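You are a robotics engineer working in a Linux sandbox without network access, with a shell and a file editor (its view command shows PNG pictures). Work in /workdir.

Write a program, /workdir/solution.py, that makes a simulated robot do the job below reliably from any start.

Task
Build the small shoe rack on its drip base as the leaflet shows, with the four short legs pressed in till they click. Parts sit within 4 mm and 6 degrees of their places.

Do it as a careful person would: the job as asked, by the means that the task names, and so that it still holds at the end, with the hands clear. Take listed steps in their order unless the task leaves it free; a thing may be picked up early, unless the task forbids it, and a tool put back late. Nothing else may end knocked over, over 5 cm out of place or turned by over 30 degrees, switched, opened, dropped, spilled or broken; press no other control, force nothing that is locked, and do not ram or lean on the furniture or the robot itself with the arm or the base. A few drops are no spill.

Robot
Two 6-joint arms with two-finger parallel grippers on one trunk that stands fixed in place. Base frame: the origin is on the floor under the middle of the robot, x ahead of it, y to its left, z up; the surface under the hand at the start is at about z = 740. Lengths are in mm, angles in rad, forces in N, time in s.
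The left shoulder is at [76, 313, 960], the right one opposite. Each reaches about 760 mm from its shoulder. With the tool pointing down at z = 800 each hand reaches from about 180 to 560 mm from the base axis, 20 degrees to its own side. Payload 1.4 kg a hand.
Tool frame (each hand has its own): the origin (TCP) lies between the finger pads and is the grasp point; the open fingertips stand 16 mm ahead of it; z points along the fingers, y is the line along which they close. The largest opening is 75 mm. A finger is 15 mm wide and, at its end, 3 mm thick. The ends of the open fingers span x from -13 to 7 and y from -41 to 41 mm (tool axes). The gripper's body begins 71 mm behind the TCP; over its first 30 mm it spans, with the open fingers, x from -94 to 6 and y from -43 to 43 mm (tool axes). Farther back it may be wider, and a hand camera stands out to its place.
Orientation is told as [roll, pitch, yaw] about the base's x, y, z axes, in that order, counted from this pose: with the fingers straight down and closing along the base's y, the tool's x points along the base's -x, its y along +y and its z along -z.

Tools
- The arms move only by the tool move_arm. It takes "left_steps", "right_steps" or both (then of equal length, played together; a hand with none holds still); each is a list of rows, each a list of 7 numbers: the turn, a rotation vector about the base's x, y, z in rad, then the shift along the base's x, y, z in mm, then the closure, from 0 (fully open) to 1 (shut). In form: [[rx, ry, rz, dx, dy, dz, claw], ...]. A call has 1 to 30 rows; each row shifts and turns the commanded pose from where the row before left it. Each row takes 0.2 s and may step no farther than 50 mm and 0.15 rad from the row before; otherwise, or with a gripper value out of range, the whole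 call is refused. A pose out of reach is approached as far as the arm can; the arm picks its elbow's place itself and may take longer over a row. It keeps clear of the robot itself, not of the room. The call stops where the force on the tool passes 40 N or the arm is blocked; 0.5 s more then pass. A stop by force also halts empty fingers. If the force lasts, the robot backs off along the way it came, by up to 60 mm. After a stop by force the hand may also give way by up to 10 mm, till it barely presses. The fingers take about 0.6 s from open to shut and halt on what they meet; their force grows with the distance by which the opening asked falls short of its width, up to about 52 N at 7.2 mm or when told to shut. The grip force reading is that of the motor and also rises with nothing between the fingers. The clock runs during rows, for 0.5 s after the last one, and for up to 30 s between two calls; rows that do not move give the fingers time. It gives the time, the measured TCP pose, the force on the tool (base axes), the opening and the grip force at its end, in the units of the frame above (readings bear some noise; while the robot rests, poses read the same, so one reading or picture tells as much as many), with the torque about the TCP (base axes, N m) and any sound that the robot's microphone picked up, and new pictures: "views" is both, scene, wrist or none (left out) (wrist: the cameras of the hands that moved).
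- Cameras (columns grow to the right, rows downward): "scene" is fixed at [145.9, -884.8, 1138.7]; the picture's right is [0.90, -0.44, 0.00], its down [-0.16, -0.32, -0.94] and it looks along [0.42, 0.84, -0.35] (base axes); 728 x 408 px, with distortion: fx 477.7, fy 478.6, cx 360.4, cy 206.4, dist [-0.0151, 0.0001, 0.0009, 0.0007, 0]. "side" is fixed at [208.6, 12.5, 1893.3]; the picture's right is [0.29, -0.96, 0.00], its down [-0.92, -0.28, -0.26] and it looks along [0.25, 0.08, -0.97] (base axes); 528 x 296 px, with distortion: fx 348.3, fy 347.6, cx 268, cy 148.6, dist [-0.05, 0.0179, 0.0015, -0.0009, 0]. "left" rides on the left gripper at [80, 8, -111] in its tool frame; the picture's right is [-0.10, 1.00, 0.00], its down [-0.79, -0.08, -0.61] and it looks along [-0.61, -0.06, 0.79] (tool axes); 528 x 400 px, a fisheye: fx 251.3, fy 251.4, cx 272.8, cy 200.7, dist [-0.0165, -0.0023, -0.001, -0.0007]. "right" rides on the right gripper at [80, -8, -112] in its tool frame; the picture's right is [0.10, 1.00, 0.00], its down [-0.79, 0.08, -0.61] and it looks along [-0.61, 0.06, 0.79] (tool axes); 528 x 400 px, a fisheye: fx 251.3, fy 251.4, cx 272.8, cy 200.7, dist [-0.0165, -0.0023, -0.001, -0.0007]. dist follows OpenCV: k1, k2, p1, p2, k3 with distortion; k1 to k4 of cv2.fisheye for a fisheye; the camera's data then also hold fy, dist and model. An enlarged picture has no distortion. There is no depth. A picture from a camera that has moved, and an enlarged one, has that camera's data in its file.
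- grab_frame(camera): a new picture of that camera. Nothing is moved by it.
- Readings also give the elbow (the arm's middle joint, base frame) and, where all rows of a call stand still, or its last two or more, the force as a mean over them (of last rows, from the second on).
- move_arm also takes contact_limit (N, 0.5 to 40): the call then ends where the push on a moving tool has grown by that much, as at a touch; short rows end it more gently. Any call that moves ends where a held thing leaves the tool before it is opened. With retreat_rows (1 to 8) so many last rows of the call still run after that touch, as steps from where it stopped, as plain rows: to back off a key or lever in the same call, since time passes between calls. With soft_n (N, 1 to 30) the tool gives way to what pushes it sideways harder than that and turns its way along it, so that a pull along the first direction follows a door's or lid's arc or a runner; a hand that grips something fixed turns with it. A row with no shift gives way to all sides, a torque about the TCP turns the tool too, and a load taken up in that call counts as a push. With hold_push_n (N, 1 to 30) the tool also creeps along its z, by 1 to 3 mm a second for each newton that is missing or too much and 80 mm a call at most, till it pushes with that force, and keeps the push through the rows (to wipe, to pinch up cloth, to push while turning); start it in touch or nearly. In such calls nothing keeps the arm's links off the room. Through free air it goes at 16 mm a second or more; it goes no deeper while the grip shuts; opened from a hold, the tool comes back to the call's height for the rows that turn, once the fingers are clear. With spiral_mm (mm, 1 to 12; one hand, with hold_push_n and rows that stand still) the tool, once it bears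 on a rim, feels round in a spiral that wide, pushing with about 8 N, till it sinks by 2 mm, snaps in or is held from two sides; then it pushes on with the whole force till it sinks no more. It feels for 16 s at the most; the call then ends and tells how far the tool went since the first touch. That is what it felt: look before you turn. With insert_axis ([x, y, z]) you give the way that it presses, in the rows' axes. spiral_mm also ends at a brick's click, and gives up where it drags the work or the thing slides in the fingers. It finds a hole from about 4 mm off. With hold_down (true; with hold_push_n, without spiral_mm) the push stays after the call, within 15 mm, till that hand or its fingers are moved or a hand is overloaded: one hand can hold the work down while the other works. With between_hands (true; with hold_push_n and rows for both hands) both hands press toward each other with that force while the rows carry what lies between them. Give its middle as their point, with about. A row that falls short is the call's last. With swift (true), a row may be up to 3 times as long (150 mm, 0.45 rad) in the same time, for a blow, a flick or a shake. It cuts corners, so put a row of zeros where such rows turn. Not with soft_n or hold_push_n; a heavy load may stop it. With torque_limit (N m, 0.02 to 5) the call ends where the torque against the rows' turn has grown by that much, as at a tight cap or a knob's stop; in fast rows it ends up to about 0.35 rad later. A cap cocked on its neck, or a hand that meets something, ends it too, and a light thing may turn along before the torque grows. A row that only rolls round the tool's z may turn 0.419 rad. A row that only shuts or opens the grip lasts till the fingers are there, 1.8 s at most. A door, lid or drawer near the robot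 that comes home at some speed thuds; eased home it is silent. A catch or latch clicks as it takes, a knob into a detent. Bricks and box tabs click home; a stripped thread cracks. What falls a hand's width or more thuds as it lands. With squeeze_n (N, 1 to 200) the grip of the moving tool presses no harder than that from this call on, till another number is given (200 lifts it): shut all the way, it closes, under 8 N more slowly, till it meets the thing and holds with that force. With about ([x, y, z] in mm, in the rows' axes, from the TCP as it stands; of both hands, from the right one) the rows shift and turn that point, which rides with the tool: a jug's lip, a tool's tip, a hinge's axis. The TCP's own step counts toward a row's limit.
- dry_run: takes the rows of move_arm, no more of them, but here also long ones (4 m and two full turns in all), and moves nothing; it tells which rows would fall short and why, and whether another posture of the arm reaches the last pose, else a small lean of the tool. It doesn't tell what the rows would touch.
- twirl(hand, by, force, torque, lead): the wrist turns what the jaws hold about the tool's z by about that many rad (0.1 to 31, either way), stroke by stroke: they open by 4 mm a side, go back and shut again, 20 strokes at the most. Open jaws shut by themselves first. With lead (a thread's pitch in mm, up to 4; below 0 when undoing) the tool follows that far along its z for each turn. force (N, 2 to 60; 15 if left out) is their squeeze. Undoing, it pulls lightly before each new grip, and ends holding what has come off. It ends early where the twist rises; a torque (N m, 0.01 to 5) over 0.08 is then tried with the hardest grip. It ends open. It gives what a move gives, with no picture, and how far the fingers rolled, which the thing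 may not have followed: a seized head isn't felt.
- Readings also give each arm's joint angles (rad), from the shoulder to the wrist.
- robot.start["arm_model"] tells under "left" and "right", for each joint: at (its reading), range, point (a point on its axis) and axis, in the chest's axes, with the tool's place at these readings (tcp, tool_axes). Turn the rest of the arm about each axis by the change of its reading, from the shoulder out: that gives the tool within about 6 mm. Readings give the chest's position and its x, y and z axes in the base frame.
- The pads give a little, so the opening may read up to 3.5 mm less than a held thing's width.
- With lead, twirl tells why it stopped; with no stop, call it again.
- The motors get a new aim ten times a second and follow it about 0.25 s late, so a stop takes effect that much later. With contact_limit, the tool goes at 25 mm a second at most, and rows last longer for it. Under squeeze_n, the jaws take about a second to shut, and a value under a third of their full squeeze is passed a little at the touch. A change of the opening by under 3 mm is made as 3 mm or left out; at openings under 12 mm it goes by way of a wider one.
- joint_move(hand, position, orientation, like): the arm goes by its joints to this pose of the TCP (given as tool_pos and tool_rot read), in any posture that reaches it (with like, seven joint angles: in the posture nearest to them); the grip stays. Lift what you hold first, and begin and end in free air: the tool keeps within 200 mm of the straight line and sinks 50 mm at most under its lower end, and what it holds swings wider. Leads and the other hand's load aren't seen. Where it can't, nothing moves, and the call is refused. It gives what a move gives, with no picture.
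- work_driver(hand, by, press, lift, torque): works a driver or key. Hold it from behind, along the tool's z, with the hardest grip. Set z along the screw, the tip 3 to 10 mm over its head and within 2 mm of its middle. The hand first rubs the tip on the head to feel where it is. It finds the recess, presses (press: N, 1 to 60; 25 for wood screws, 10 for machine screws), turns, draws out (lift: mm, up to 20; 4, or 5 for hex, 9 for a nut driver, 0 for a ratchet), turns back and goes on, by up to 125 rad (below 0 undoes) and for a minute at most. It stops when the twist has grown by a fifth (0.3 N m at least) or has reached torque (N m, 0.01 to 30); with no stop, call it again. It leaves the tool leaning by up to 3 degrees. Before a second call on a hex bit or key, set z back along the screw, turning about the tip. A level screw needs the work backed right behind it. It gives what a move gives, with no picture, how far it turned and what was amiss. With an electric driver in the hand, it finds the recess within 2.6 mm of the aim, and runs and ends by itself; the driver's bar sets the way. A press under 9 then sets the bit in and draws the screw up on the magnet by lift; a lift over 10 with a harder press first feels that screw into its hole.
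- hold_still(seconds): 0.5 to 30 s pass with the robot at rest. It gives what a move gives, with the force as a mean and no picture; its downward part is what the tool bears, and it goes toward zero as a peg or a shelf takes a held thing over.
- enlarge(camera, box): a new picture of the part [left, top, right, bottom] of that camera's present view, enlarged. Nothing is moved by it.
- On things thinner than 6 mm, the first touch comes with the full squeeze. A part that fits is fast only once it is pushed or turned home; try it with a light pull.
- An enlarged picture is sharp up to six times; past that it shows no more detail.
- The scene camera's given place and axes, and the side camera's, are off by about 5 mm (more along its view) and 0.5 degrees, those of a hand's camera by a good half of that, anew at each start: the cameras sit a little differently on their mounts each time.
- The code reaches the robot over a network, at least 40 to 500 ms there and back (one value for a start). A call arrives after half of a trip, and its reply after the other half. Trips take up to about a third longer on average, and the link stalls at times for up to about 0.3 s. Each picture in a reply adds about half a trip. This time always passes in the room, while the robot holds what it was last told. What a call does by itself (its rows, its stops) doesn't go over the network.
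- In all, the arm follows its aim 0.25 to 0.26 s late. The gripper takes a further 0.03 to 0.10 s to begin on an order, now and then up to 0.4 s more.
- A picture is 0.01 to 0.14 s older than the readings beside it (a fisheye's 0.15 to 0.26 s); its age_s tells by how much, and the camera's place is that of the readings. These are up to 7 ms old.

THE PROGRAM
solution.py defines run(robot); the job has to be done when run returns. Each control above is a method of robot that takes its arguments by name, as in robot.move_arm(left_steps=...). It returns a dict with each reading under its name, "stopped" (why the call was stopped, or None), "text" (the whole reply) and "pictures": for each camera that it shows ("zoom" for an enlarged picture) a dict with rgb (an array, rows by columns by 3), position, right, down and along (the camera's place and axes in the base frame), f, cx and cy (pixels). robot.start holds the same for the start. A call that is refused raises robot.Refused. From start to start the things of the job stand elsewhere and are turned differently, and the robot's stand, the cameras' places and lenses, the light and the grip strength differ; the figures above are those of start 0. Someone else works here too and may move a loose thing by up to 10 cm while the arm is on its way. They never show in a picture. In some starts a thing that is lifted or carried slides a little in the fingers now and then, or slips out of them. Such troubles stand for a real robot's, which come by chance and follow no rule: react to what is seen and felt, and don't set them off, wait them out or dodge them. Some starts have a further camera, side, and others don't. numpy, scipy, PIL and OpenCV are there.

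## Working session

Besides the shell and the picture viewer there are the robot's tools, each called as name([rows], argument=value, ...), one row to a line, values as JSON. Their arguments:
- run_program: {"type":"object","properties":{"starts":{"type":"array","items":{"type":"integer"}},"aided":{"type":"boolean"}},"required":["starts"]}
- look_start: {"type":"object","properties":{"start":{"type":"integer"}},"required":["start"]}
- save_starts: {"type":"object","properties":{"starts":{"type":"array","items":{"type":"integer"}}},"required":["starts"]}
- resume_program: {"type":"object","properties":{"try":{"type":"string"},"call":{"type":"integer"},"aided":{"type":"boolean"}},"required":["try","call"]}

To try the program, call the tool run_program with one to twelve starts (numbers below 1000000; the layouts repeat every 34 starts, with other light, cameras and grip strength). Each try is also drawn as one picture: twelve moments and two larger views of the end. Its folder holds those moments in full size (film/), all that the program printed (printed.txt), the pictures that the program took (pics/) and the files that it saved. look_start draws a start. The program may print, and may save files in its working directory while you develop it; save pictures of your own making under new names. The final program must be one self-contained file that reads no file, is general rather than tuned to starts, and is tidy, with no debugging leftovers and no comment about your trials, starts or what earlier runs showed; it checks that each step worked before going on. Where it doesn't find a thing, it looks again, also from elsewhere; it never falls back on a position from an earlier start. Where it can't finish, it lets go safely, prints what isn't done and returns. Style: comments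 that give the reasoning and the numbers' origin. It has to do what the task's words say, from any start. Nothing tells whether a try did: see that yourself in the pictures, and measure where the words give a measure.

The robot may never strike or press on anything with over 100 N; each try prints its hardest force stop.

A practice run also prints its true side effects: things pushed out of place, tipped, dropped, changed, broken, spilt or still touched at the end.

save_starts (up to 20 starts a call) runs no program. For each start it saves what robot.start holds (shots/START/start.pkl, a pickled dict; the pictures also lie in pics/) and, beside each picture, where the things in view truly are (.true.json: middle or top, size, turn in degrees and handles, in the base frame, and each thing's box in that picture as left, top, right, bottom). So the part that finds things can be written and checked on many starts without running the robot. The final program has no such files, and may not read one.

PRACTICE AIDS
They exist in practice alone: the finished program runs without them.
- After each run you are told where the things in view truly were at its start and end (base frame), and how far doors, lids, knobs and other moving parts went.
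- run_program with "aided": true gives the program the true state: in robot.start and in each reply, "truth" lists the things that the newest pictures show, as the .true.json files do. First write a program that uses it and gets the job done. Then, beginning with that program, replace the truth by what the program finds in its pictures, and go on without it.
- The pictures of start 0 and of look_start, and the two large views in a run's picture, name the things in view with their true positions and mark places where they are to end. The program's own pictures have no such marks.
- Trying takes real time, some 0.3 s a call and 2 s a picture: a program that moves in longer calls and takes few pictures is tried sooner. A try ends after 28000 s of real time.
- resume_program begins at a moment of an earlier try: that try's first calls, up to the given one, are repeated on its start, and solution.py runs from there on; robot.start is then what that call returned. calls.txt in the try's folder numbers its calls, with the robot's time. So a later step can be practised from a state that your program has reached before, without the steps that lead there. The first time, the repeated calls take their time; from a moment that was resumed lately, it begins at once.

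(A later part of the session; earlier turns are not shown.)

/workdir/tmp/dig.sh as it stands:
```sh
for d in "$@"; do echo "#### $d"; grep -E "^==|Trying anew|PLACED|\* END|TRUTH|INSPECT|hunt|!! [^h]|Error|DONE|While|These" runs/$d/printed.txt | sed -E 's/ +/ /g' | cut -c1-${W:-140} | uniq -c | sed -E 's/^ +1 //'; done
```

```bash
cd /workdir; wc -l src/*.py; W=170 bash tmp/dig.sh 053_start74 | tail -70
```

```text
   191 src/a_geom.py
   297 src/b_shapes.py
   589 src/c_vision.py
   299 src/d_arm.py
   304 src/e_plan.py
   564 src/f_scene.py
   731 src/g_job.py
  2975 total
== rod cost 5.7 right [ -0. -47. 2.] z[ 0. 0.77 -0.64] 
Trying anew: the fingers missed the rod.
 hunt rod at [645.3 -141.0 757.2] z[1.0 0.1 -0.0] y[-0.1 1.0 -0.0] hit 21/34 agreed 0 lead 12 cpu 180
 hunt rod at [602.4 -85.8 821.8] z[-1.0 -0.0 -0.0] y[-0.0 1.0 -0.1] hit 63/184 agreed 0 lead 15 cpu 185
 hunt rod at [603.1 -76.9 825.4] z[-1.0 -0.1 -0.0] y[-0.1 1.0 -0.0] hit 135/313 agreed 0 lead 42 cpu 192
 hunt rod at [600.7 -73.6 822.5] z[0.0 -0.0 1.0] y[-0.1 1.0 0.0] hit 142/350 agreed 0 lead 38 cpu 201
 hunt rod at [598.8 -54.3 822.7] z[0.0 -0.0 1.0] y[-0.1 1.0 0.0] hit 158/334 agreed 0 lead 43 cpu 210
 hunt rod at [598.3 -80.2 826.6] z[-1.0 -0.0 0.0] y[-0.0 1.0 -0.1] hit 170/394 agreed 0 lead 68 cpu 218
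 hunt rod at [598.9 -92.9 827.4] z[-1.0 -0.1 0.0] y[-0.1 1.0 -0.1] hit 160/392 agreed 0 lead 48 cpu 228
 hunt rod at [598.9 -79.1 832.1] z[-1.0 -0.0 0.0] y[-0.0 1.0 -0.1] hit 166/359 agreed 1 lead 19 cpu 236
 hunt rod at [597.5 -91.3 835.2] z[-1.0 -0.0 0.0] y[-0.0 1.0 -0.1] hit 139/356 agreed 1 lead 1 cpu 244
 hunt rod at [599.5 -80.9 826.2] z[-1.0 -0.0 0.1] y[-0.0 1.0 -0.1] hit 130/250 agreed 0 lead 37 cpu 248
 hunt rod at [602.7 -80.7 820.4] z[-1.0 -0.0 -0.0] y[-0.0 1.0 -0.2] hit 156/325 agreed 1 lead 61 cpu 257
 hunt rod at [600.7 -80.6 823.5] z[-1.0 -0.0 -0.0] y[-0.0 1.0 -0.1] hit 144/360 agreed 1 lead 16 cpu 264
 hunt rod at [600.5 -79.6 824.0] z[-1.0 -0.0 -0.0] y[-0.0 1.0 -0.2] hit 146/363 agreed 1 lead 27 cpu 269
 hunt rod at [601.5 -72.8 826.2] z[-1.0 0.1 -0.0] y[0.1 1.0 -0.2] hit 103/316 agreed 1 lead -11 cpu 275
 hunt rod at [601.2 -73.3 827.2] z[-1.0 0.1 -0.0] y[0.1 1.0 -0.2] hit 81/210 agreed 0 lead 1 cpu 278
 hunt rod at [590.2 -89.9 809.1] z[-1.0 -0.2 -0.0] y[-0.2 1.0 -0.2] hit 107/226 agreed 0 lead 37 cpu 282
 hunt rod at [591.3 -84.3 810.0] z[-1.0 -0.1 -0.0] y[-0.1 1.0 -0.2] hit 143/273 agreed 0 lead 45 cpu 288
 hunt rod at [592.2 -85.2 807.5] z[-1.0 -0.1 -0.0] y[-0.1 1.0 -0.3] hit 151/317 agreed 1 lead 48 cpu 295
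 hunt rod at [595.3 -84.6 806.8] z[-1.0 -0.1 -0.0] y[-0.1 0.9 -0.3] hit 188/407 agreed 1 lead 47 cpu 301
 hunt rod at [596.2 -84.2 805.9] z[-1.0 -0.1 -0.0] y[-0.1 0.9 -0.3] hit 178/370 agreed 2 lead 36 cpu 307
== rod cost 11.4 right [ -0. -48. 2.] z[ 0. 0.87 -0.5 ] 
Trying anew: the fingers missed the rod.
== rod cost 14.1 right [ -0. -46. 3.] z[ 0. 0.5 -0.87] 
Trying anew: the fingers missed the rod.
 hunt rod at [609.8 -3.3 752.0] z[-1.0 -0.2 -0.0] y[-0.2 1.0 0.0] hit 26/29 agreed 0 lead 16 cpu 320
 hunt rod at [603.7 -4.8 750.4] z[-1.0 -0.2 -0.0] y[-0.2 1.0 -0.0] hit 71/87 agreed 1 lead 38 cpu 325
 hunt rod at [603.2 -6.1 751.0] z[-1.0 -0.2 -0.0] y[-0.2 1.0 -0.0] hit 117/164 agreed 2 lead 60 cpu 330
== restage rod cost 11.5 right [ 0. -45. 15.] z[ 0. 0. -1.] -> [ 567. -281.] -89
== restage rod cost 7.6 right [-0. -2. 2.] z[ 0. 0.64 -0.77] -> [ 568. -319.] -89
Trying anew: the rod isn't where it was.
== restage rod cost 11.1 right [-0. -1. 3.] z[ 0. 0.34 -0.94] -> [ 568. -319.] -89
Trying anew: the rod isn't where it was.
== restage rod cost 13.7 right [ -0. -47. 2.] z[ 0. 0.77 -0.64] -> [ 568. -319.] -89
== poke cost inf left [ 13. -167. -3.] z[-0.94 -0.33 0.07] -> [ 632. -131.] 180
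== rod cost inf left [ 0. -44. 3.] z[-0. -0.34 -0.94] 
Trying anew: no hand can bring a rod to its place.
== poke cost inf left [ 13. -167. -3.] z[-0.94 -0.33 0.07] -> [ 632. -131.] 180
== rod cost inf left [ 0. -44. 3.] z[-0. -0.34 -0.94] 
Trying anew: no hand can bring a rod to its place.
== poke cost inf left [ 13. -167. -3.] z[-0.94 -0.33 0.07] -> [ 632. -131.] 180
== rod cost inf left [ 0. -44. 3.] z[-0. -0.34 -0.94] 
Trying anew: no hand can bring a rod to its place.
== poke cost inf left [ 13. -167. -3.] z[-0.94 -0.33 0.07] -> [ 632. -131.] 180
== rod cost inf left [ 0. -44. 3.] z[-0. -0.34 -0.94] 
Trying anew: no hand can bring a rod to its place.
== poke cost inf left [ 13. -167. -3.] z[-0.94 -0.33 0.07] -> [ 632. -131.] 180
== rod cost inf left [ 0. -44. 3.] z[-0. -0.34 -0.94] 
Trying anew: no hand can bring a rod to its place.
== poke cost inf left [ 13. -167. -3.] z[-0.94 -0.33 0.07] -> [ 632. -131.] 180
== rod cost inf left [ 0. -44. 3.] z[-0. -0.34 -0.94] 
Trying anew: no hand can bring a rod to its place.
== poke cost inf left [ 13. -167. -3.] z[-0.94 -0.33 0.07] -> [ 632. -131.] 180
== rod cost inf left [ 0. -44. 3.] z[-0. -0.34 -0.94] 
Trying anew: no hand can bring a rod to its place.
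== poke cost inf left [ 13. -167. -3.] z[-0.94 -0.33 0.07] -> [ 632. -131.] 180
== rod cost inf left [ 0. -44. 3.] z[-0. -0.34 -0.94] 
Trying anew: no hand can bring a rod to its place.
== poke cost inf left [ 13. -167. -3.] z[-0.94 -0.33 0.07] -> [ 632. -131.] 180
== rod cost inf left [ 0. -44. 3.] z[-0. -0.34 -0.94] 
Trying anew: no hand can bring a rod to its place.
== poke cost inf left [ 13. -167. -3.] z[-0.94 -0.33 0.07] -> [ 632. -131.] 180
== rod cost inf left [ 0. -44. 3.] z[-0. -0.34 -0.94] 
Trying anew: no hand can bring a rod to its place.
== poke cost inf left [ 13. -167. -3.] z[-0.94 -0.33 0.07] -> [ 632. -131.] 180
== rod cost inf left [ 0. -44. 3.] z[-0. -0.34 -0.94] 
Trying anew: no hand can bring a rod to its place.
 job.work();msg='DONE'
 DeadEnd('no hand can bring a rod to its place') TRUTH 15 parts, worst 431.0 post[8.6 205.7 -66.0] post[-11.4 163.7 -66.0] post[-31.4 121.7 -66.0] post[-50.4 79.7 -66.0] 
```

```bash
cd /workdir; cat src/g_job.py
```

```text
# ------------------------------------------------------------------------------------------------
# The job.
# ------------------------------------------------------------------------------------------------
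BASE_SEAT, BAR_DEPTH = 8.0, 20.0
RISE = {"leg": LEG - BAR_DEPTH, "post": POST - BAR_DEPTH, "bar": POCKET_FLOOR}  # to the seat of the next part
HANDOVER, DETOUR = 3.0, 15.0  # costs, beside those of postures and gaps: of a handover, and of a further change of grip
IN_PADS = spread(2, 0.3, 2, 0.4, 2, 0.4), spread(5, 0.3, 5, 0.4, 2, 0.4)  # a held part can shift and turn only along the pads
NUDGED = spread(2, 2, 0, 0, 0, 1)         # a thing on the table that is about to be picked from
DEPTH = {"leg": BOSS_TOP - BASE_SEAT, "post": BAR_DEPTH, "handle": BAR_DEPTH, "bar": BAR_DEPTH, "rod": 12.0}
TIPS = {"leg": [[0, 0, 0]], "post": [[0, 0, 0]], "rod": [[0, -SOCKET_X, 0], [0, SOCKET_X, 0]],
        "bar": [[0, -SOCKET_Y, 0], [0, SOCKET_Y, 0]], "handle": [[0, -SOCKET_Y, 0], [0, SOCKET_Y, 0]]}
PLAY = {"leg": spread(0.2, 0.2, 0.5, 0.7, 0.7, 0), "post": spread(0.6, 0.6, 0.5, 1.5, 1.5, 0),
        "bar": spread(1.5, 1.5, 0.7, 0.7, 1.5, 0.7), "rod": spread(1, 2, 0.7, 0.3, 0, 0.3),
        "handle": spread(1.5, 1.5, 0.7, 0.7, 2, 0.7)}
# A rod has only 2 mm of play at each end. So it comes down with one end low and 5 mm short of its wall,
# slides up to that wall, and only then is its other end lowered.
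SLANT = pose(rot_x(-3 * DEG))
WAY_IN = {kind: [shift(0, 0, depth + 8), shift(0, 0, depth - 9)] for kind, depth in DEPTH.items()}
WAY_IN["rod"] = [shift(0, -5, 28) @ SLANT, shift(0, -5, 11.5) @ SLANT, shift(0, 2.5, 11.5) @ SLANT, shift(0, 2, 4)]


class Slot:
    """A place in the rack. It follows the parts that carry it, as they were last seen."""

    def __init__(self, kind, base, x, y, under=()):
        self.kind, self.base, self.x, self.y, self.under = kind, base, x, y, under
        self.part, self.checked = None, False
        self.z = under[0].z + RISE[under[0].kind] + ROD_R * (kind == "rod") if under else TABLE + BASE_SEAT

    @property
    def carriers(self):
        return [slot.part for slot in self.under]

    def pose(self):
        base, under = self.base.pose, [slot.part.pose if slot.part else slot.pose() for slot in self.under]
        if self.kind == "leg":
            return base @ shift(self.x, self.y, BASE_SEAT)
        if self.kind in ("post", "handle"):
            y = self.y * np.sign(under[0][:3, 1] @ base[:3, 1])
            return pose(rot_z(yaw_of(under[0])), [*apply(under[0], [0, y, RISE["bar"]])[:2], self.z])
        if self.kind == "bar":  # its pockets face the middle
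            ends = np.array([apply(T, [0, 0, RISE[self.under[0].kind] + BAR_DEPTH]) for T in under])
            along = -np.sign(self.x) * base[:3, 1]
        else:
            ends = np.array([apply(T, [0, self.y * np.sign(T[:3, 1] @ base[:3, 1]), POCKET_FLOOR + ROD_R]) for T in under])
            along = base[:3, 0]
        along = (ends[1] - ends[0]) * np.sign((ends[1] - ends[0]) @ along)
        return pose(rot_z(np.arctan2(-along[0], along[1])), [*ends.mean(0)[:2], self.z])


def rack_slots(base):
    """All places, as the leaflet's steps 2 to 8."""
    ends, sides = (-SOCKET_X, SOCKET_X), (-SOCKET_Y, SOCKET_Y)
    pegs = [Slot("leg", base, x, y) for x in ends for y in sides]
    steps = [pegs]
    for tier in range(2):
        bars = [Slot("bar", base, x, 0, [peg for peg in pegs if peg.x == x]) for x in ends]
        rods = [Slot("rod", base, 0, y, bars) for y in (-POCKET_PITCH, 0, POCKET_PITCH)]
        pegs = [Slot("post", base, bar.x, y, [bar]) for bar in bars for y in sides]
        steps += [bars, rods, [Slot("handle", base, bar.x, 0, [bar]) for bar in bars] if tier else pegs]
    return steps


class Job(Table):
    def __init__(self, robot):
        super().__init__(robot)
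        self.steps = []                            # the slots
        self.tried, self.past = [], [np.zeros(3)]  # the parts and the lookouts that were tried for the present one
        self.base_stays = False

    def stand_off(self, arm, T, opening=None):
        """The nearest pose above or behind T that is well clear of all things, with a free line to T.
        The less the arm is known there, the more room it keeps."""
        other, results = self.other(arm), []
        room = min(10 + 2.5 * norm(arm.calibration.doubt(arm.calibration.joints(T))[:3]), FAR)
        for direction in (EZ, -T[:3, 2], unit(EZ - T[:3, 2]), unit(-T[:3, 2] * [1, 1, 0] + 0.2 * EZ)):
            line = np.array([shift(*(d * direction)) @ T for d in range(0, 121, 8)])
            q = arm.calibration.joints(line)
            gaps = clearance(arm.balls(q, opening, loaded=False), self.obstacles(), other.balls(other.q[None])[0])
            cost = posture_cost(q)
            for k in range(3, len(line)):
                results.append((cost[k] - min(gaps[1:k].min(), 6) - min(gaps[k], room) / 2 + 0.1 * k, len(results), line[k]))
        return min(results)[2]

    # -- picking ---------------------------------------------------------------------------------
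    def approach(self, arm, part, twin, grip, opening):
        """Brings the hand to the pose part.pose @ twin @ grip, with a look from just before it."""
        kind, other, root = part.kind, self.other(arm), part.chain()[-1]

        def goal():
            return part.pose @ twin @ grip

        def gate():
            return goal() @ shift(0, 0, -45) if other.held is part else self.stand_off(arm, goal(), opening)

        self.go(arm, gate(), opening)
        for _ in range(3):  # a look that corrects much has started far off, and is checked by another
            before = inv(arm.pose) @ goal()
            if other.held is part:
                shares = self.look([arm], [other.hand])
            else:
                root.sigma = np.maximum(root.sigma, NUDGED * (root is not self.base))
                shares = self.look([arm], list(dict.fromkeys([root, part])), lambda: [part.corners()] * (kind == "bar"))
            if shares.get(part, 0) < GONE - 0.05:
                raise Missing(part)
            change, T = norm((inv(arm.pose) @ goal() - before)[:3, 3]), gate()
            arm.line(T, step=6)
            arm.settle(T, within=1.5, tries=2)
            if change < 7:
                break
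        fingers = arm.balls(arm.calibration.joints(goal()[None]))
        if other.held is part and clearance(fingers, [], other.balls(other.q[None], loaded=False)[0])[0] < 1:
            raise Trouble(f"the {kind} has shifted, and leaves no room for the second hand")
        arm.enter(goal())
        arm.settle(goal(), within=1.2, tries=2)

    def close_on(self, arm, part, twin, grip):
        kind, opening = part.kind, WIDTH[part.kind] + 2 * MARGIN
        self.approach(arm, part, twin, grip, opening)
        if kind != "base" and part.shape.distance(grip[None, :3, 3])[0] > 5:  # the fingertips go down to the table
            arm.line(part.pose @ twin @ grip @ shift(0, 0, 6), step=2, learn=0)
        arm.set_opening(0)
        if abs(arm.width - WIDTH[kind] + 1.5) > 3.5:
            arm.set_opening(opening)
            raise Trouble(f"the fingers missed the {kind}")

    def grasp(self, arm, part, twin, grip):
        self.close_on(arm, part, twin, grip)
        slip = untwist(inv(arm.pose) @ part.pose @ twin @ grip) * [1, 0, 1, 0, 1, 0]
        arm.grip.put(arm.hand, twist(slip), IN_PADS[part.kind == "rod"])
        part.put(arm.grip, inv(grip), np.zeros(6))
        arm.held, self.other(arm).held = part, None

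    def let_go(self, arm, parent, place, sigma):
        """Opens the fingers on a part that is supported at `place`, and takes the hand away."""
        part = arm.held
        arm.relax()
        arm.held = None
        part.put(parent, place if parent is None else inv(parent.pose) @ place, sigma)
        self.withdraw(arm, part)

    def withdraw(self, arm, part):
        arm.set_opening(WIDTH[part.kind] + 2 * MARGIN)
        arm.line(self.stand_off(arm, arm.pose), step=6)

    def pick(self, arm, part, k):
        """Lifts a part by its grip number k, unless the hand has it already."""
        if arm.held is not part:
            grip = GRIPS[part.kind][0][k]
            twin = inv(part.pose) @ reach_table(arm, part.kind, part.pose, grip[None], self.obstacles(), True)[1][0]
            self.tried.append(part)
            self.park(self.other(arm))
            self.grasp(arm, part, twin, grip)
            arm.line(raised(arm.pose, LIFT[part.kind]), step=5)
            self.tried.pop()

    def hand_over(self, giver, meeting, twin, grip):
        part, taker, opening = giver.held, self.other(giver), WIDTH[giver.held.kind] + 2 * MARGIN
        gate = meeting @ giver.grip.rel @ part.rel @ twin @ grip @ shift(0, 0, -45)
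        self.park(taker)
        if self.route(taker, gate, opening, meeting) is None:  # it couldn't get around the giver, so it goes first
            if self.route(taker, gate, opening) is None:
                self.park(giver)
            self.go(taker, gate, opening)
        self.go(giver, meeting)
        self.grasp(taker, part, twin, grip)
        giver.set_opening(opening)
        giver.line(giver.pose @ shift(0, 0, -45))
        self.park(giver)

    # -- placing ---------------------------------------------------------------------------------
    def watch(self, arm, points, past):
        """A camera can't tell distance well, so the other arm comes to look at the points from across
        this one's line of sight. Returns the arms that look."""
        watcher, eye = self.other(arm), arm.eye.pose
        blind, urgent = unit((points - eye[:3, 3]) * [1, 1, 0]), 1.5 - 0.5 * in_sight(apply(inv(eye), points), 0.9)

        def worth(eyes):
            return urgent * from_aside(blind, eyes, points) * novelty(eyes, past)

        for _ in range(3):
            total, T = self.lookout(watcher, points, worth, 0.7)
            past.append((T @ watcher.eye.rel)[:3, 3])
            if total > 0 and self.route(watcher, T, 0) is not None:
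                self.go(watcher, T, opening=0)
                return [arm, watcher]
        return [arm]

    def insert(self, arm, slot, twin):
        """Brings the held part into its slot, such that it has the pose slot.pose() @ twin there."""
        part, kind, past = arm.held, slot.kind, [np.zeros(3)]
        tips, way_in = np.array(TIPS[kind], float), WAY_IN[kind]

        def tool(place):
            return slot.pose() @ place @ twin @ inv(arm.grip.rel @ part.rel)

        def offsets():
            return apply(inv(slot.pose()) @ part.pose @ inv(twin), tips) - tips

        def ends():
            return [apply(slot.pose(), tip + [[0, 0, DEPTH[kind] - 12], [0, 0, DEPTH[kind] + 22]]) for tip in tips]

        self.go(arm, tool(raised(way_in[0], 6)))
        for _ in range(2):
            arm.shake(tool(raised(way_in[0], 6)))
            lookers = self.watch(arm, apply(slot.pose(), tips + [0, 0, DEPTH[kind] + 5]), past)
            for _ in range(3):  # a look that corrects much has started far off, and is checked by another
                before = offsets()
                self.check_hold(arm, self.look(lookers, slot.carriers, ends), slot)
                change = norm((offsets() - before)[:, :2]).max()
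                self.note_look(kind, before, offsets())
                arm.line(tool(way_in[0]), step=4)
                arm.settle(tool(way_in[0]), apply(arm.grip.rel @ part.rel @ inv(twin), tips))
                if change < 3:
                    break
            arm.clicked = False
            for place in way_in[1:]:
                arm.line(tool(place), step=2, learn=0)
            if offsets()[:, 2].max() < DEPTH[kind] - 4:
                arm.line(tool(shift(0, 0, -2)), step=3, learn=0)
            for push in (3,) if kind == "rod" else (3, 5, 7):  # wriggling lets the chamfers lead the hand
                height = offsets()[:, 2].mean()
                arm.shake(tool(shift(0, 0, max(height - 3, 0))), (0, 0, -push), learn=0, size=0.7 if kind == "rod" else 1)
                if offsets()[:, 2].mean() < 1 and height < 3.5:
                    break
            if kind == "leg" and offsets()[0, 2] < 10 and not arm.clicked:
                if arm.pose[2, 3] - slot.z - offsets()[0, 2] > DEPTH[kind] + 17:  # or the fingers would press on the boss
                    self.press(arm)
                if not arm.clicked:  # it stands in its socket, and can be taken there by a better grip
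                    self.let_go(arm, self.base, slot.pose(), PLAY[kind])
                    raise Trouble("the leg hasn't clicked")
            elif kind != "leg" and offsets()[:, 2].mean() > 2:
                self.look(lookers, slot.carriers, ends)
            self.note_look('in', offsets(), offsets())
            if arm.clicked if kind == "leg" else offsets()[:, 2].max() < 7:
                break
            arm.relax()
            arm.line(raised(arm.pose, way_in[0][2, 3] + 6 - offsets()[:, 2].mean()), step=4)
        else:
            raise Trouble(f"the {kind} doesn't go in")
        slot.part, slot.checked = part, False
        self.let_go(arm, self.base, slot.pose(), PLAY[kind])
        if kind != "leg":
            self.verify(slot, lookers, ends)

    def press(self, arm):
        """Pushes a leg home. It clicks at 7 to 15 N. The arm counts as blocked from about 25 N on, and at full
        reach from 14; wriggling then frees what the joints' friction has taken of the push."""
        start = arm.pose
        try:
            for push in (10, 14, 18, 21, 24):
                if not arm.clicked:
                    arm.line(raised(start, arm.pose[2, 3] - start[2, 3]), force=(0, 0, -push), learn=0, rest=3)
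        except Stopped:
            for push in (8, 11):
                if not arm.clicked:
                    with contextlib.suppress(Stopped):
                        arm.shake(arm.pose, (0, 0, -push), learn=0)

    def check_hold(self, arm, shares, slot):
        if shares.get(arm.held, 1) < GONE - 0.1:
            raise Trouble(f"the {slot.kind} doesn't show in the fingers")
        for body in slot.carriers or [self.base]:
            if shares.get(body, 1) < GONE - 0.1:
                raise Missing(body)

    def verify(self, slot, arms, close):
        """Looks whether the part sits in its slot. If it doesn't, it is taken as loose again."""
        part, tips = slot.part, np.array(TIPS[slot.kind], float)
        part.sigma = PLAY[slot.kind] + spread(0, 0, 2, 0.7 * (len(tips) > 1), 0, 0)
        try:
            share = self.look(arms, slot.carriers + [part], close).get(part, 1)
        except Reversed:
            share = 0
        off = apply(inv(slot.pose()) @ part.pose, tips) - tips
        part.sigma = PLAY[slot.kind]
        self.note_look('PLACED ' + slot.kind + f' {share:.2f}', off, off)
        if share < GONE - 0.05 or off[:, 2].max() > 3.5:
            slot.part, part.home = None, part.rel
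            raise Trouble(f"the {slot.kind} doesn't sit in its place")
< truncated lines 282-459 >
...poke(self, part):
        """The cost, arm, first tool pose and push for shoving a lying part along itself to where it can be taken."""
        bodies, ends, plans = self.obstacles(part), apply(part.pose, part.shape.tubes[0, :6].reshape(2, 3)), []
        turns = [aim(yaw * DEG, lean * DEG, roll * DEG)
                 for yaw in range(0, 360, 30) for lean in (0, 20, 40) for roll in (-20, 0, 20)]
        for (near, far), length in itertools.product((ends, ends[::-1]), (25, 50, 80, 120)):
            along = unit((far - near) * [1, 1, 0])
            swept = stations(part.pose, shift(*length * along) @ part.pose, 4)
            after = min(reach_table(arm, part.kind, swept[-1], GRIPS[part.kind][0], bodies)[0].min() for arm in self.arms)
            blocked = ramp(clearance(placed(raised(swept, 4), part.shape.balls), bodies).min(), -3, -8)
            push = (14 + length) * along  # the fingertips start 14 mm before the end, and 2 mm off its middle
            starts = np.array([pose(R, near - 14 * along + side * np.cross(EZ, along) - 2 * EZ) @ shift(0, 0, -16)
                               for R in turns for side in (-2, 2)])
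            path = np.concatenate([shift(*d) @ starts for d in (30 * EZ, 0 * push, push / 2, push)])
            for arm in self.arms:
                q = arm.calibration.joints(path, 3)
                balls = arm.balls(q, 0)
                gaps = np.r_[clearance(balls, bodies), clearance(balls[:len(balls) // 2], [part])].reshape(6, -1).min(0)
                cost = (posture_cost(q) + arm.dislike(q)).reshape(4, -1).mean(0) + gap_cost(gaps)
                plans.append((cost.min() + min(after, 25) + 30 * blocked + length / 30, arm, starts[cost.argmin()], push))
        return min(plans, key=lambda plan: plan[0])

    def poke(self, part):
        """A leg, post or rod that has rolled against something leaves no room for a finger beside it. The shut
        fingers push it along till one end is free. Tells whether they could."""
        if part.kind in ("bar", "handle") or np.ptp(part.corners()[:, 2]) > 30:
            return False
        cost, arm, start, push = self.plan_poke(part)
        self.note("poke", cost, arm.side, inv(part.pose) @ start, shift(*push) @ start)
        if cost < np.inf:
            grip = inv(part.pose) @ start
            self.park(self.other(arm))
            self.approach(arm, part, np.eye(4), grip, 0)
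            # Aimed 3 mm low, so that the joints' friction can't take the tips over the end.
            arm.line(shift(*push - 3 * EZ) @ part.pose @ grip, step=3, learn=0)
            arm.relax()
            arm.line(raised(shift(*-8 * unit(push)) @ arm.pose, 40), step=5)
            self.forget(part)
            self.find_lost(self.open_slots())
        return cost < np.inf

    def within_reach(self, T, limit):
        """Whether each slot could be reached at a cost under the limit, were the base at T."""
        base = Body("base", SHAPES["base"], rel=T)
        slots = sorted(sum(rack_slots(base), []), key=lambda s: (s.kind != "bar", -s.pose()[0, 3]))
        return all(any((reach_table(arm, s.kind, s.pose(), GRIPS[s.kind][0], bodies)[0] + GRIPS[s.kind][1]).min() < limit
                       for arm in self.arms) for bodies in (None, [base]) for s in slots)

    def plan_drag(self, path, bodies):
        """The cost, arm and grip for sliding the base through these poses."""
        (grips, liking), plans = GRIPS["base"], [(np.inf, None, None)]
        for arm in self.arms:
            q = np.array([arm.calibration.joints(T @ grips, 2) for T in path])
            cost = posture_cost(q).mean(0) + liking + arm.dislike(q[0])
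            for k in np.argsort(cost)[:20]:
                balls = arm.balls(q[:, k], WIDTH["base"] + 2 * MARGIN)
                gap = min(clearance(balls, bodies).min() - 4, clearance(balls[:1], [self.base])[0])
                plans.append((cost[k] + gap_cost(gap), arm, grips[k]))
        return min(plans, key=lambda p: p[0])

    def drag(self, arm, grip, path):
        """Slides the base along the path by a boss. The round boss turns a little between the pads, so the
        hand looks after each stretch, and goes on only while it has room for the rest."""
        base = self.base
        self.park(self.other(arm))
        self.close_on(arm, base, np.eye(4), grip)
        try:
            for T in [*path[1:], path[-1], path[-1]]:  # the base lags, and catches up at the end
                grip = inv(base.pose) @ arm.pose
                q = arm.calibration.joints(T[None] @ grip)
                if posture_cost(q)[0] > 10 or clearance(arm.balls(q), self.obstacles(base))[0] < 3:
                    break
                arm.line(T @ grip, step=4)
                now = arm.pose @ inv(grip)
                base.put(None, on_table(*now[:2, 3], yaw_of(now)), NEW)
                arm.view = self.picture(arm)
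                locate([arm.view], [base], [base])
                if self.fit([arm], [arm], [arm.view], []).get(base, 0) < GONE:
                    raise Missing(base)
                self.note_look('drag', way(T, base.pose)[None] * [1, 1, 1, 57, 57, 57], 0 * T[:1, :1])
        finally:
            arm.relax()
            self.withdraw(arm, base)

    def bring_near(self):
        """Slides the empty base, as little as will do, to where all its slots are within easy reach.
        A bar that is in the way is stood aside instead; the next call then goes on."""
        base, shares = self.base, np.linspace(0, 1, 9)
        moves = np.array([[x, y, 0, 0, 0, yaw * DEG] for x in range(-200, 1, 20) for y in range(-100, 101, 25)
                          for yaw in range(-90, 91, 10)])
        paths = moved(np.tile(base.pose, (len(moves) * 9, 1, 1)), (moves[:, None] * shares[:, None]).reshape(-1, 6))
        rim, blocked = base.shape.edges[::7, :4] * [1, 1, 1, 0], {}
        for body in self.obstacles(base):
            if body.parent is None:  # the fingers need 18 mm between the base and a bar
                gaps = side_gap(paths, rim, [body]).reshape(-1, 9)
                blocked[body] = (gaps < np.minimum(gaps[:, :1] - 2 + 20 * shares, 18)).any(1)
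        effort = norm(moves[:, :2]) + 180 * abs(moves[:, 5]) + sum(
            np.where(rows, 150 if body.kind == "bar" else np.inf, 0) for body, rows in blocked.items())
        for k in np.argsort(effort)[:np.isfinite(effort).sum()]:
            path, bars = paths[9 * k:9 * k + 9], [body for body, rows in blocked.items() if rows[k]]
            if not self.within_reach(path[-1], 0.7):
                continue
            cost, arm, grip = self.plan_drag(path, self.obstacles(base, *bars))
            if cost < 5 and not bars:
                self.note("drag", cost, arm.side, grip, path[-1])
                self.drag(arm, grip, path)
                return True
            room = [Body("", base.shape, rel=T) for T in path] + [Body("", SHAPES["rack"], rel=path[-1])]
            if cost < 5 and self.restage(self.pick_costs(bars), keep_clear=room):
                return True
        return False

    # -- the whole -------------------------------------------------------------------------------
    def is_stuck(self, arm):
        """Whether the held part is still in or on another thing."""
        return arm.held and clearance(placed(arm.held.pose[None], arm.held.shape.balls), self.obstacles())[0] < -2

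    def back_off(self):
        """Takes away any push, and brings both hands into free air."""
        for arm in self.arms:
            arm.relax()
            if clearance(arm.balls(arm.q[None]), self.obstacles())[0] < 6:
                arm.line(raised(arm.pose, 30) if arm.held else self.stand_off(arm, arm.pose), step=5)
            if self.is_stuck(arm):
                raise Trouble(f"the {arm.held.kind} doesn't come free")

    def recover(self, trouble):
        """A thing that didn't show is looked at from elsewhere, and is sought if it doesn't show from there."""
        if isinstance(trouble, Dropped):
            self.forget(trouble.body)
        else:
            for arm in self.arms:
                arm.shunned += [arm.goal] * (arm.goal is not None)
        self.back_off()
        if isinstance(trouble, Missing) and trouble.body in self.obstacles():
            body = trouble.body
            views = self.overview(body.corners(), np.ones(8), self.past)
            for thing in [body.chain()[-1]] + [body] * (body.parent is not self.base or body in self.astray()):
                hit, total = tally(views, outlined(self.family(thing)))
                if hit < (GONE + 0.05) * total or (thing is body and total < 6 and len(self.past) > 2):
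                    self.forget(thing)
                    break
        for part in self.astray():
            if self.tried.count(part) % 3 == 2:  # it may have been a false find
                self.doubted.append(part.pose)
                self.tried.append(part)
                self.forget(part)
        self.find_lost(self.open_slots())

    def open_slots(self):
        """The empty slots that a part could have dropped into."""
        return [slot for slot in self.empty_slots() if all(slot.carriers)]

    def empty_slots(self):
        """In the leaflet's order; within a step, the far ones first, so that none is reached for over another."""
        return [slot for step in self.steps for slot in sorted(step, key=lambda s: -s.pose()[0, 3]) if slot.part is None]

    def next_step(self):
        slot, loose = self.empty_slots()[0], [arm.held for arm in self.arms if arm.held] or self.astray()
        for shelf in (self.steps[2], self.steps[5]):
            if not loose and all(rod.part for rod in shelf) and not all(rod.checked for rod in shelf):
                self.check_shelf(shelf)
        hemmed_in = loose and min(cost.min() for cost in self.pick_costs(loose[:1]).values()) > 16
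        if hemmed_in and (self.uncover(loose[0]) or self.poke(loose[0])):
            return
        if loose and loose[0].kind != slot.kind:  # it is only to be moved out of the way
            if not self.restage(self.pick_costs(loose[:1])):
                self.change_grip(loose[0])
        elif self.base_stays or self.within_reach(self.base.pose, 2.5) or not self.bring_near():
            self.base_stays = True
            self.fill(slot)

    def change_grip(self, part):
        """Passes a part from hand to hand, so that it is held as it can be stood on the table."""
        plans = self.handovers(self.pick_costs([part]), {arm: GRIPS[part.kind][1] for arm in self.arms})
        cost, arm, part, k, handover = min(plans, key=lambda plan: plan[0], default=(np.inf,) * 5)
        if cost == np.inf:
            raise Trouble("a part lies where no hand can take it")
        self.pick(arm, part, k)
        self.hand_over(arm, *handover)

    def build(self):
        """Goes on till all slots are filled. After a step that went wrong it recovers and tries anew."""
        self.steps, trouble = self.steps or rack_slots(self.base), None
        while self.empty_slots():
            left, self.tried, self.doubted, self.past = len(self.empty_slots()), [], [], [np.zeros(3)]
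            for arm in self.arms:
                arm.shunned = []
            for _ in range(20):
                try:
                    if trouble:
                        self.recover(trouble)
                    trouble = self.arms[0].goal = self.arms[1].goal = None
                    self.next_step()
                except DeadEnd:
                    raise
                except Trouble as new:
                    print(f"Trying anew: {new}.")
                    trouble = new
                if len(self.empty_slots()) < left:
                    break
            else:
                raise DeadEnd(str(trouble or "the next part can't be brought to its place"))

    def inspect(self):
        """Looks over the whole rack from three sides. Returns the slots whose parts don't show in their places."""
        slots, past = sum(self.steps, []), [np.zeros(3)]
        points = np.concatenate([slot.part.corners() for slot in slots])
        views = [view for _ in range(3) for view in self.overview(points, np.ones(len(points)), past)]
        found = agreement(samples(views, [slot.part for slot in slots]))
        self.note_inspect(found)
        return [slot for slot in slots for hit, total in [found[slot.part]]
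                if total > 12 and hit < GONE * total and not self.shows(slot.part)]

    def shows(self, part):
        """Whether a part fits two close looks from different places."""
        past = [np.zeros(3)]
        views = [view for _ in range(2) for view in self.overview(part.corners(), np.ones(8), past, True)]
        locate(views, [part], [part], tries=2)
        hit, total = tally(views, [part])
        self.note_find(part, 'shows', hit, total, 0)
        return hit >= (GONE - 0.05) * total

    def note_inspect(self, *a):
        pass

    def lower(self, arm):
        """Lowers the held part straight down till it or the hand meets something."""
        poses = np.array([raised(arm.pose, -drop) for drop in range(0, 500, 2)])
        q = arm.calibration.joints(poses)
        free = (clearance(arm.balls(q), self.obstacles()) > 0) & (joint_room(q).min(1) > 0)
        arm.line(poses[free.argmin()], step=4, learn=0)

    def finish(self):
        """Sets down what the hands still hold, best on a free spot, and takes them out of the way."""
        for arm in self.arms:
            for attempt in range(5):
                try:
                    if self.is_stuck(arm):  # what it is stuck on carries it
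                        self.let_go(arm, None, arm.held.pose, np.zeros(6))
                    self.back_off()
                    if arm.held and not (attempt < 3 and self.restage(self.pick_costs([]))):
                        self.lower(arm)
                        self.let_go(arm, None, arm.held.pose, np.zeros(6))
                    self.park(arm)
                    break
                except Trouble as trouble:
                    print(f"While leaving: {trouble}.")
                    arm.shunned += [arm.goal] * (arm.goal is not None)

    def work(self):
        self.build()
        wrong = self.inspect()
        if wrong and all(slot in self.steps[-1] + self.steps[-2] for slot in wrong):  # nothing rests on these
            for slot in wrong:
                self.forget(slot.part)
                slot.part = None
            self.find_lost(self.open_slots())
            self.build()
            wrong = self.inspect()
        if wrong:
            print(f"These parts don't seem to sit right: {', '.join(slot.kind for slot in wrong)}.")


def run(robot):
    job = Job(robot)
    try:
        job.survey()
        job.work()
    except Trouble as trouble:
        left = [slot.kind for slot in job.empty_slots()] if job.steps else ["all parts"]
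        print(f"The work has stopped: {trouble}. Still to be placed: {', '.join(left) or 'nothing'}.")
    job.finish()
```

```bash
cd /workdir; sed -n 280,462p src/g_job.py
```

```text
            slot.part, part.home = None, part.rel
            raise Trouble(f"the {slot.kind} doesn't sit in its place")
        part.facing = [0]

    def check_shelf(self, shelf):
        """A rod's end that lies on a tooth or on the back wall is only 12 mm off its seat, and the look after
        placing a rod often shows just its other end. So each bar's pockets get a close look from above and one
        from aside."""
        ends = [[20, y, 38] for y in (-POCKET_PITCH, 0, POCKET_PITCH)]
        views = [self.overview(apply(bar.pose, ends), np.ones(3), self.past, True, sight)[-1] for bar in shelf[0].carriers
                 for sight in (overlook, functools.partial(from_aside, self.base.pose[:3, 0]))]
        self.past = [np.zeros(3)]
        for slot in shelf:
            self.check_ends(slot, views)

    def check_ends(self, slot, views):
        """Fits a rod as seated, and with either end up beside its pocket. Unless the first does best, or nearly
        so, the rod is taken as loose again."""
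        rod, seat, results = slot.part, inv(self.base.pose) @ slot.pose(), []
        for x, z, lever in [(0, 0, 1), *itertools.product(range(-16, 17, 8), [12], (-2 * SOCKET_X, 2 * SOCKET_X))]:
            rod.put(self.base, seat @ twist(np.array([x / 2, 0, z / 2, z / lever, 0, -x / lever])), 2 * PLAY["rod"])
            locate(views, [rod], [rod], tries=0)
            hit, total = tally(views, [rod])
            results.append((hit / (total + 1) + 0.05 * (z == 0), z, rod.rel))
        share, z, place = max(results, key=lambda result: result[0])
        self.note_end(slot, results)
        if z > 0 or share < GONE:
            rod.put(self.base, place, 2 * PLAY["rod"])
            slot.part = None
            raise Trouble("a rod's end isn't in its pocket")
        rod.put(self.base, seat, PLAY["rod"])
        slot.checked = True

    def note_end(self, *a):
        pass

    def note_look(self, *a):
        pass

    # -- choosing --------------------------------------------------------------------------------
    def pick_costs(self, parts):
        """For each arm and part, what each grip costs. A part in a hand is the only choice, as it is held.
        A pick that went wrong makes that part dearer."""
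        costs = {}
        for arm in self.arms:
            if arm.held:
                same = np.arange(len(GRIPS[arm.held.kind][0])) == arm.name_grip()
                return {(arm, arm.held): np.where(same, 0, np.inf)}
        for arm, part in itertools.product(self.arms, parts):
            cost = reach_table(arm, part.kind, part.pose, GRIPS[part.kind][0], self.obstacles(), True)[0]
            costs[arm, part] = cost + 1.5 * self.tried.count(part)
        return costs

    def handovers(self, here, there):
        """Plans in which one hand picks a part and the other takes it over."""
        firsts, plans = {}, []
        picks = [(c + more, arm, k, part) for (arm, part), cost in here.items()
                 for k, (c, more) in enumerate(zip(cost, GRIPS[part.kind][1] + crowding(part.kind))) if c < np.inf]
        for _, arm, k, part in sorted(picks, key=lambda pick: pick[0]):
            firsts.setdefault((arm, k), part)
        for (arm, k), part in list(firsts.items())[:8]:
            liking, taker = GRIPS[part.kind][1], self.other(arm)
            wanted = np.minimum(there[taker], 2 * liking + DETOUR)
            cost, *handover = plan_handover(arm, taker, part.kind, arm.grips(part.kind)[k], wanted, self.obstacles())
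            plans.append((here[arm, part][k] + liking[k] + HANDOVER + cost, arm, part, k, handover))
        return plans

    def astray(self):
        """Parts that have fallen or sit badly. They are in the way of any other, and are taken first."""
        used = [slot.part for step in self.steps for slot in step]
        return [b for b in self.things if b.parent is self.base and b not in used]

    def fill(self, slot):
        """Brings a part into the slot in the easiest way, or else takes one step toward that."""
        kind, (grips, liking) = slot.kind, GRIPS[slot.kind]
        astray = [b for b in self.astray() if b.kind == kind]
        here = self.pick_costs(astray or [b for b in self.things if b.kind == kind and b.parent is not self.base])
        if not here:
            raise DeadEnd(f"no {kind} is left")
        if slot in self.steps[1]:  # bars near the base go first: they are hard to get at once the rack is tall
            gap = {bar: self.base.shape.distance(apply(inv(self.base.pose), bar.corners())).min() for _, bar in here}
            here = {(arm, bar): cost + 2.5 * ramp(gap[bar], 20, 70) for (arm, bar), cost in here.items()}
        there = {arm: reach_table(arm, kind, slot.pose(), arm.grips(kind), self.obstacles(*astray))[0] + liking
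                 for arm in self.arms}
        plans = [(cost[k] + there[arm][k], arm, part, k, None) for (arm, part), cost in here.items()
                 for k in [np.argmin(cost + there[arm])]]
        direct = min(plan[0] for plan in plans)
        if kind == "bar" and direct > 9 and self.restage(here, there, direct - 2):
            return
        if direct > (9 if kind == "bar" else 6):
            plans += self.handovers(here, there)
        cost, arm, part, k, handover = min(plans, key=lambda plan: plan[0])
        self.note(kind, cost, arm.side, grips[k], tuple(handover) if handover else None)
        if cost == np.inf:
            if kind == "bar" or not self.restage(here, there):
                raise Trouble(f"no hand can bring a {kind} to its place")
            return
        self.pick(arm, part, k)
        if handover:
            self.hand_over(arm, *handover)
        else:
            place = reach_table(arm, kind, slot.pose(), arm.grips(kind)[k, None], self.obstacles())[1][0]
            self.insert(arm, slot, inv(slot.pose()) @ place)

    def note(self, *a):
        pass

    # -- making room -----------------------------------------------------------------------------
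    def free_spots(self, part, bodies):
        """Places on the table, well clear of the bodies, where a part may be stood; a rod would roll there."""
        if part.kind == "rod":
            spots = np.array([b.pose @ notch for b in bodies if b.kind == "rest" for notch in NOTCHES]).reshape(-1, 4, 4)
            return spots[clearance(placed(raised(spots, 6), part.shape.balls), bodies) > 2]
        front = front_of(self.obstacles()) + 8
        spots = np.array([raised(on_table(x, y, yaw * DEG), -part.shape.low[2]) for x in np.arange(front, 620, 25)
                          for y in range(-425, 426, 25) for yaw in range(0, 360, 15)])
        spots = spots[placed(spots, part.shape.balls)[:, :, 0].min(1) >= front]
        return spots[side_gap(spots, part.shape.balls[::2], [b for b in bodies if b.parent is None]) > 18]

    def restage(self, here, there=None, limit=np.inf, keep_clear=()):
        """Stands one of the parts in `here` somewhere else on the table, such that taking it from there to a
        place whose grips cost `there` costs less than the limit. Tells whether that could be done."""
        results = []
        for part in {part for _, part in here}:
            kind, (grips, liking) = part.kind, GRIPS[part.kind]
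            bodies = self.obstacles(part) + list(keep_clear)
            spots = self.free_spots(part, bodies)
            before = {arm: cost + liking for (arm, p), cost in here.items() if p is part}
            after = there or {arm: liking for arm in self.arms}

            def rough(costs):
                return np.min([(posture_cost(inverse(spots[:, None] @ grips[best], arm.side)) + cost[best]).min(1)
                               for arm, cost in costs.items() for best in [np.argsort(cost)[:24:2]]], 0)

            if len(spots) > 20:  # too many to check each in full
                total = rough(before) + rough(after)
                spots = spots[[k for k in np.argsort(total)[:240:12] if total[k] < np.inf]]
            for spot in spots:
                at = {arm: reach_table(arm, kind, spot, grips, bodies) for arm in self.arms}
                onward = min((at[arm][0] + after[arm]).min() for arm in self.arms)
                results += [(cost[k] + at[arm][0][k] + onward, arm, part, k, spot, at[arm][1][k]) for arm, cost in before.items()
                            for k in [np.argmin(cost + at[arm][0])] if onward < limit]
        cost, arm, part, k, spot, place = min(results, key=lambda r: r[0], default=(np.inf,) * 6)
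        if cost < np.inf:
            self.note("restage " + part.kind, cost, arm.side, GRIPS[part.kind][0][k], spot)
            self.pick(arm, part, k)
            self.stand(arm, spot, inv(spot) @ place)
        return cost < np.inf

    def stand(self, arm, spot, twin):
        part = arm.held

        def tool(height):
            return raised(spot, height) @ twin @ inv(arm.grip.rel @ part.rel)

        self.go(arm, tool(36))
        self.look([arm])
        arm.line(tool(8), step=5)
        arm.settle(tool(8), within=2)
        arm.line(tool(-3), step=2.5, learn=0)
        now = part.pose @ inv(twin)
        self.let_go(arm, None, pose(rot_z(yaw_of(now)), [*now[:2, 3], spot[2, 3]]), NUDGED)
        self.look([arm], [part])

    def uncover(self, part):
        """A part that has fallen under the lower shelf is out of reach. The nearest rod over it is laid back on
        its rest, and is put in again later. Tells whether that could be done."""
        points = apply(inv(self.base.pose), apply(part.pose, part.shape.balls[:, :3]))
        gaps = {slot: abs(points[:, 1].mean() - slot.y) for slot in self.steps[2] if slot.part
                and ((abs(points[:, :2] - [0, slot.y]) < [SOCKET_X, 55]).all(1) & (points[:, 2] < slot.z - TABLE)).any()}
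        if not gaps:
            return False
        slot = min(gaps, key=gaps.get)
        try:
            return self.restage(self.pick_costs([slot.part]))
        finally:
            if slot.part.parent is not self.base:
                slot.part = None

    def plan_poke(self, part):
        """The cost, arm, first tool pose and push for shoving a lying part along itself to where it can be taken."""
        bodies, ends, plans = self.obstacles(part), apply(part.pose, part.shape.tubes[0, :6].reshape(2, 3)), []
        turns = [aim(yaw * DEG, lean * DEG, roll * DEG)
```

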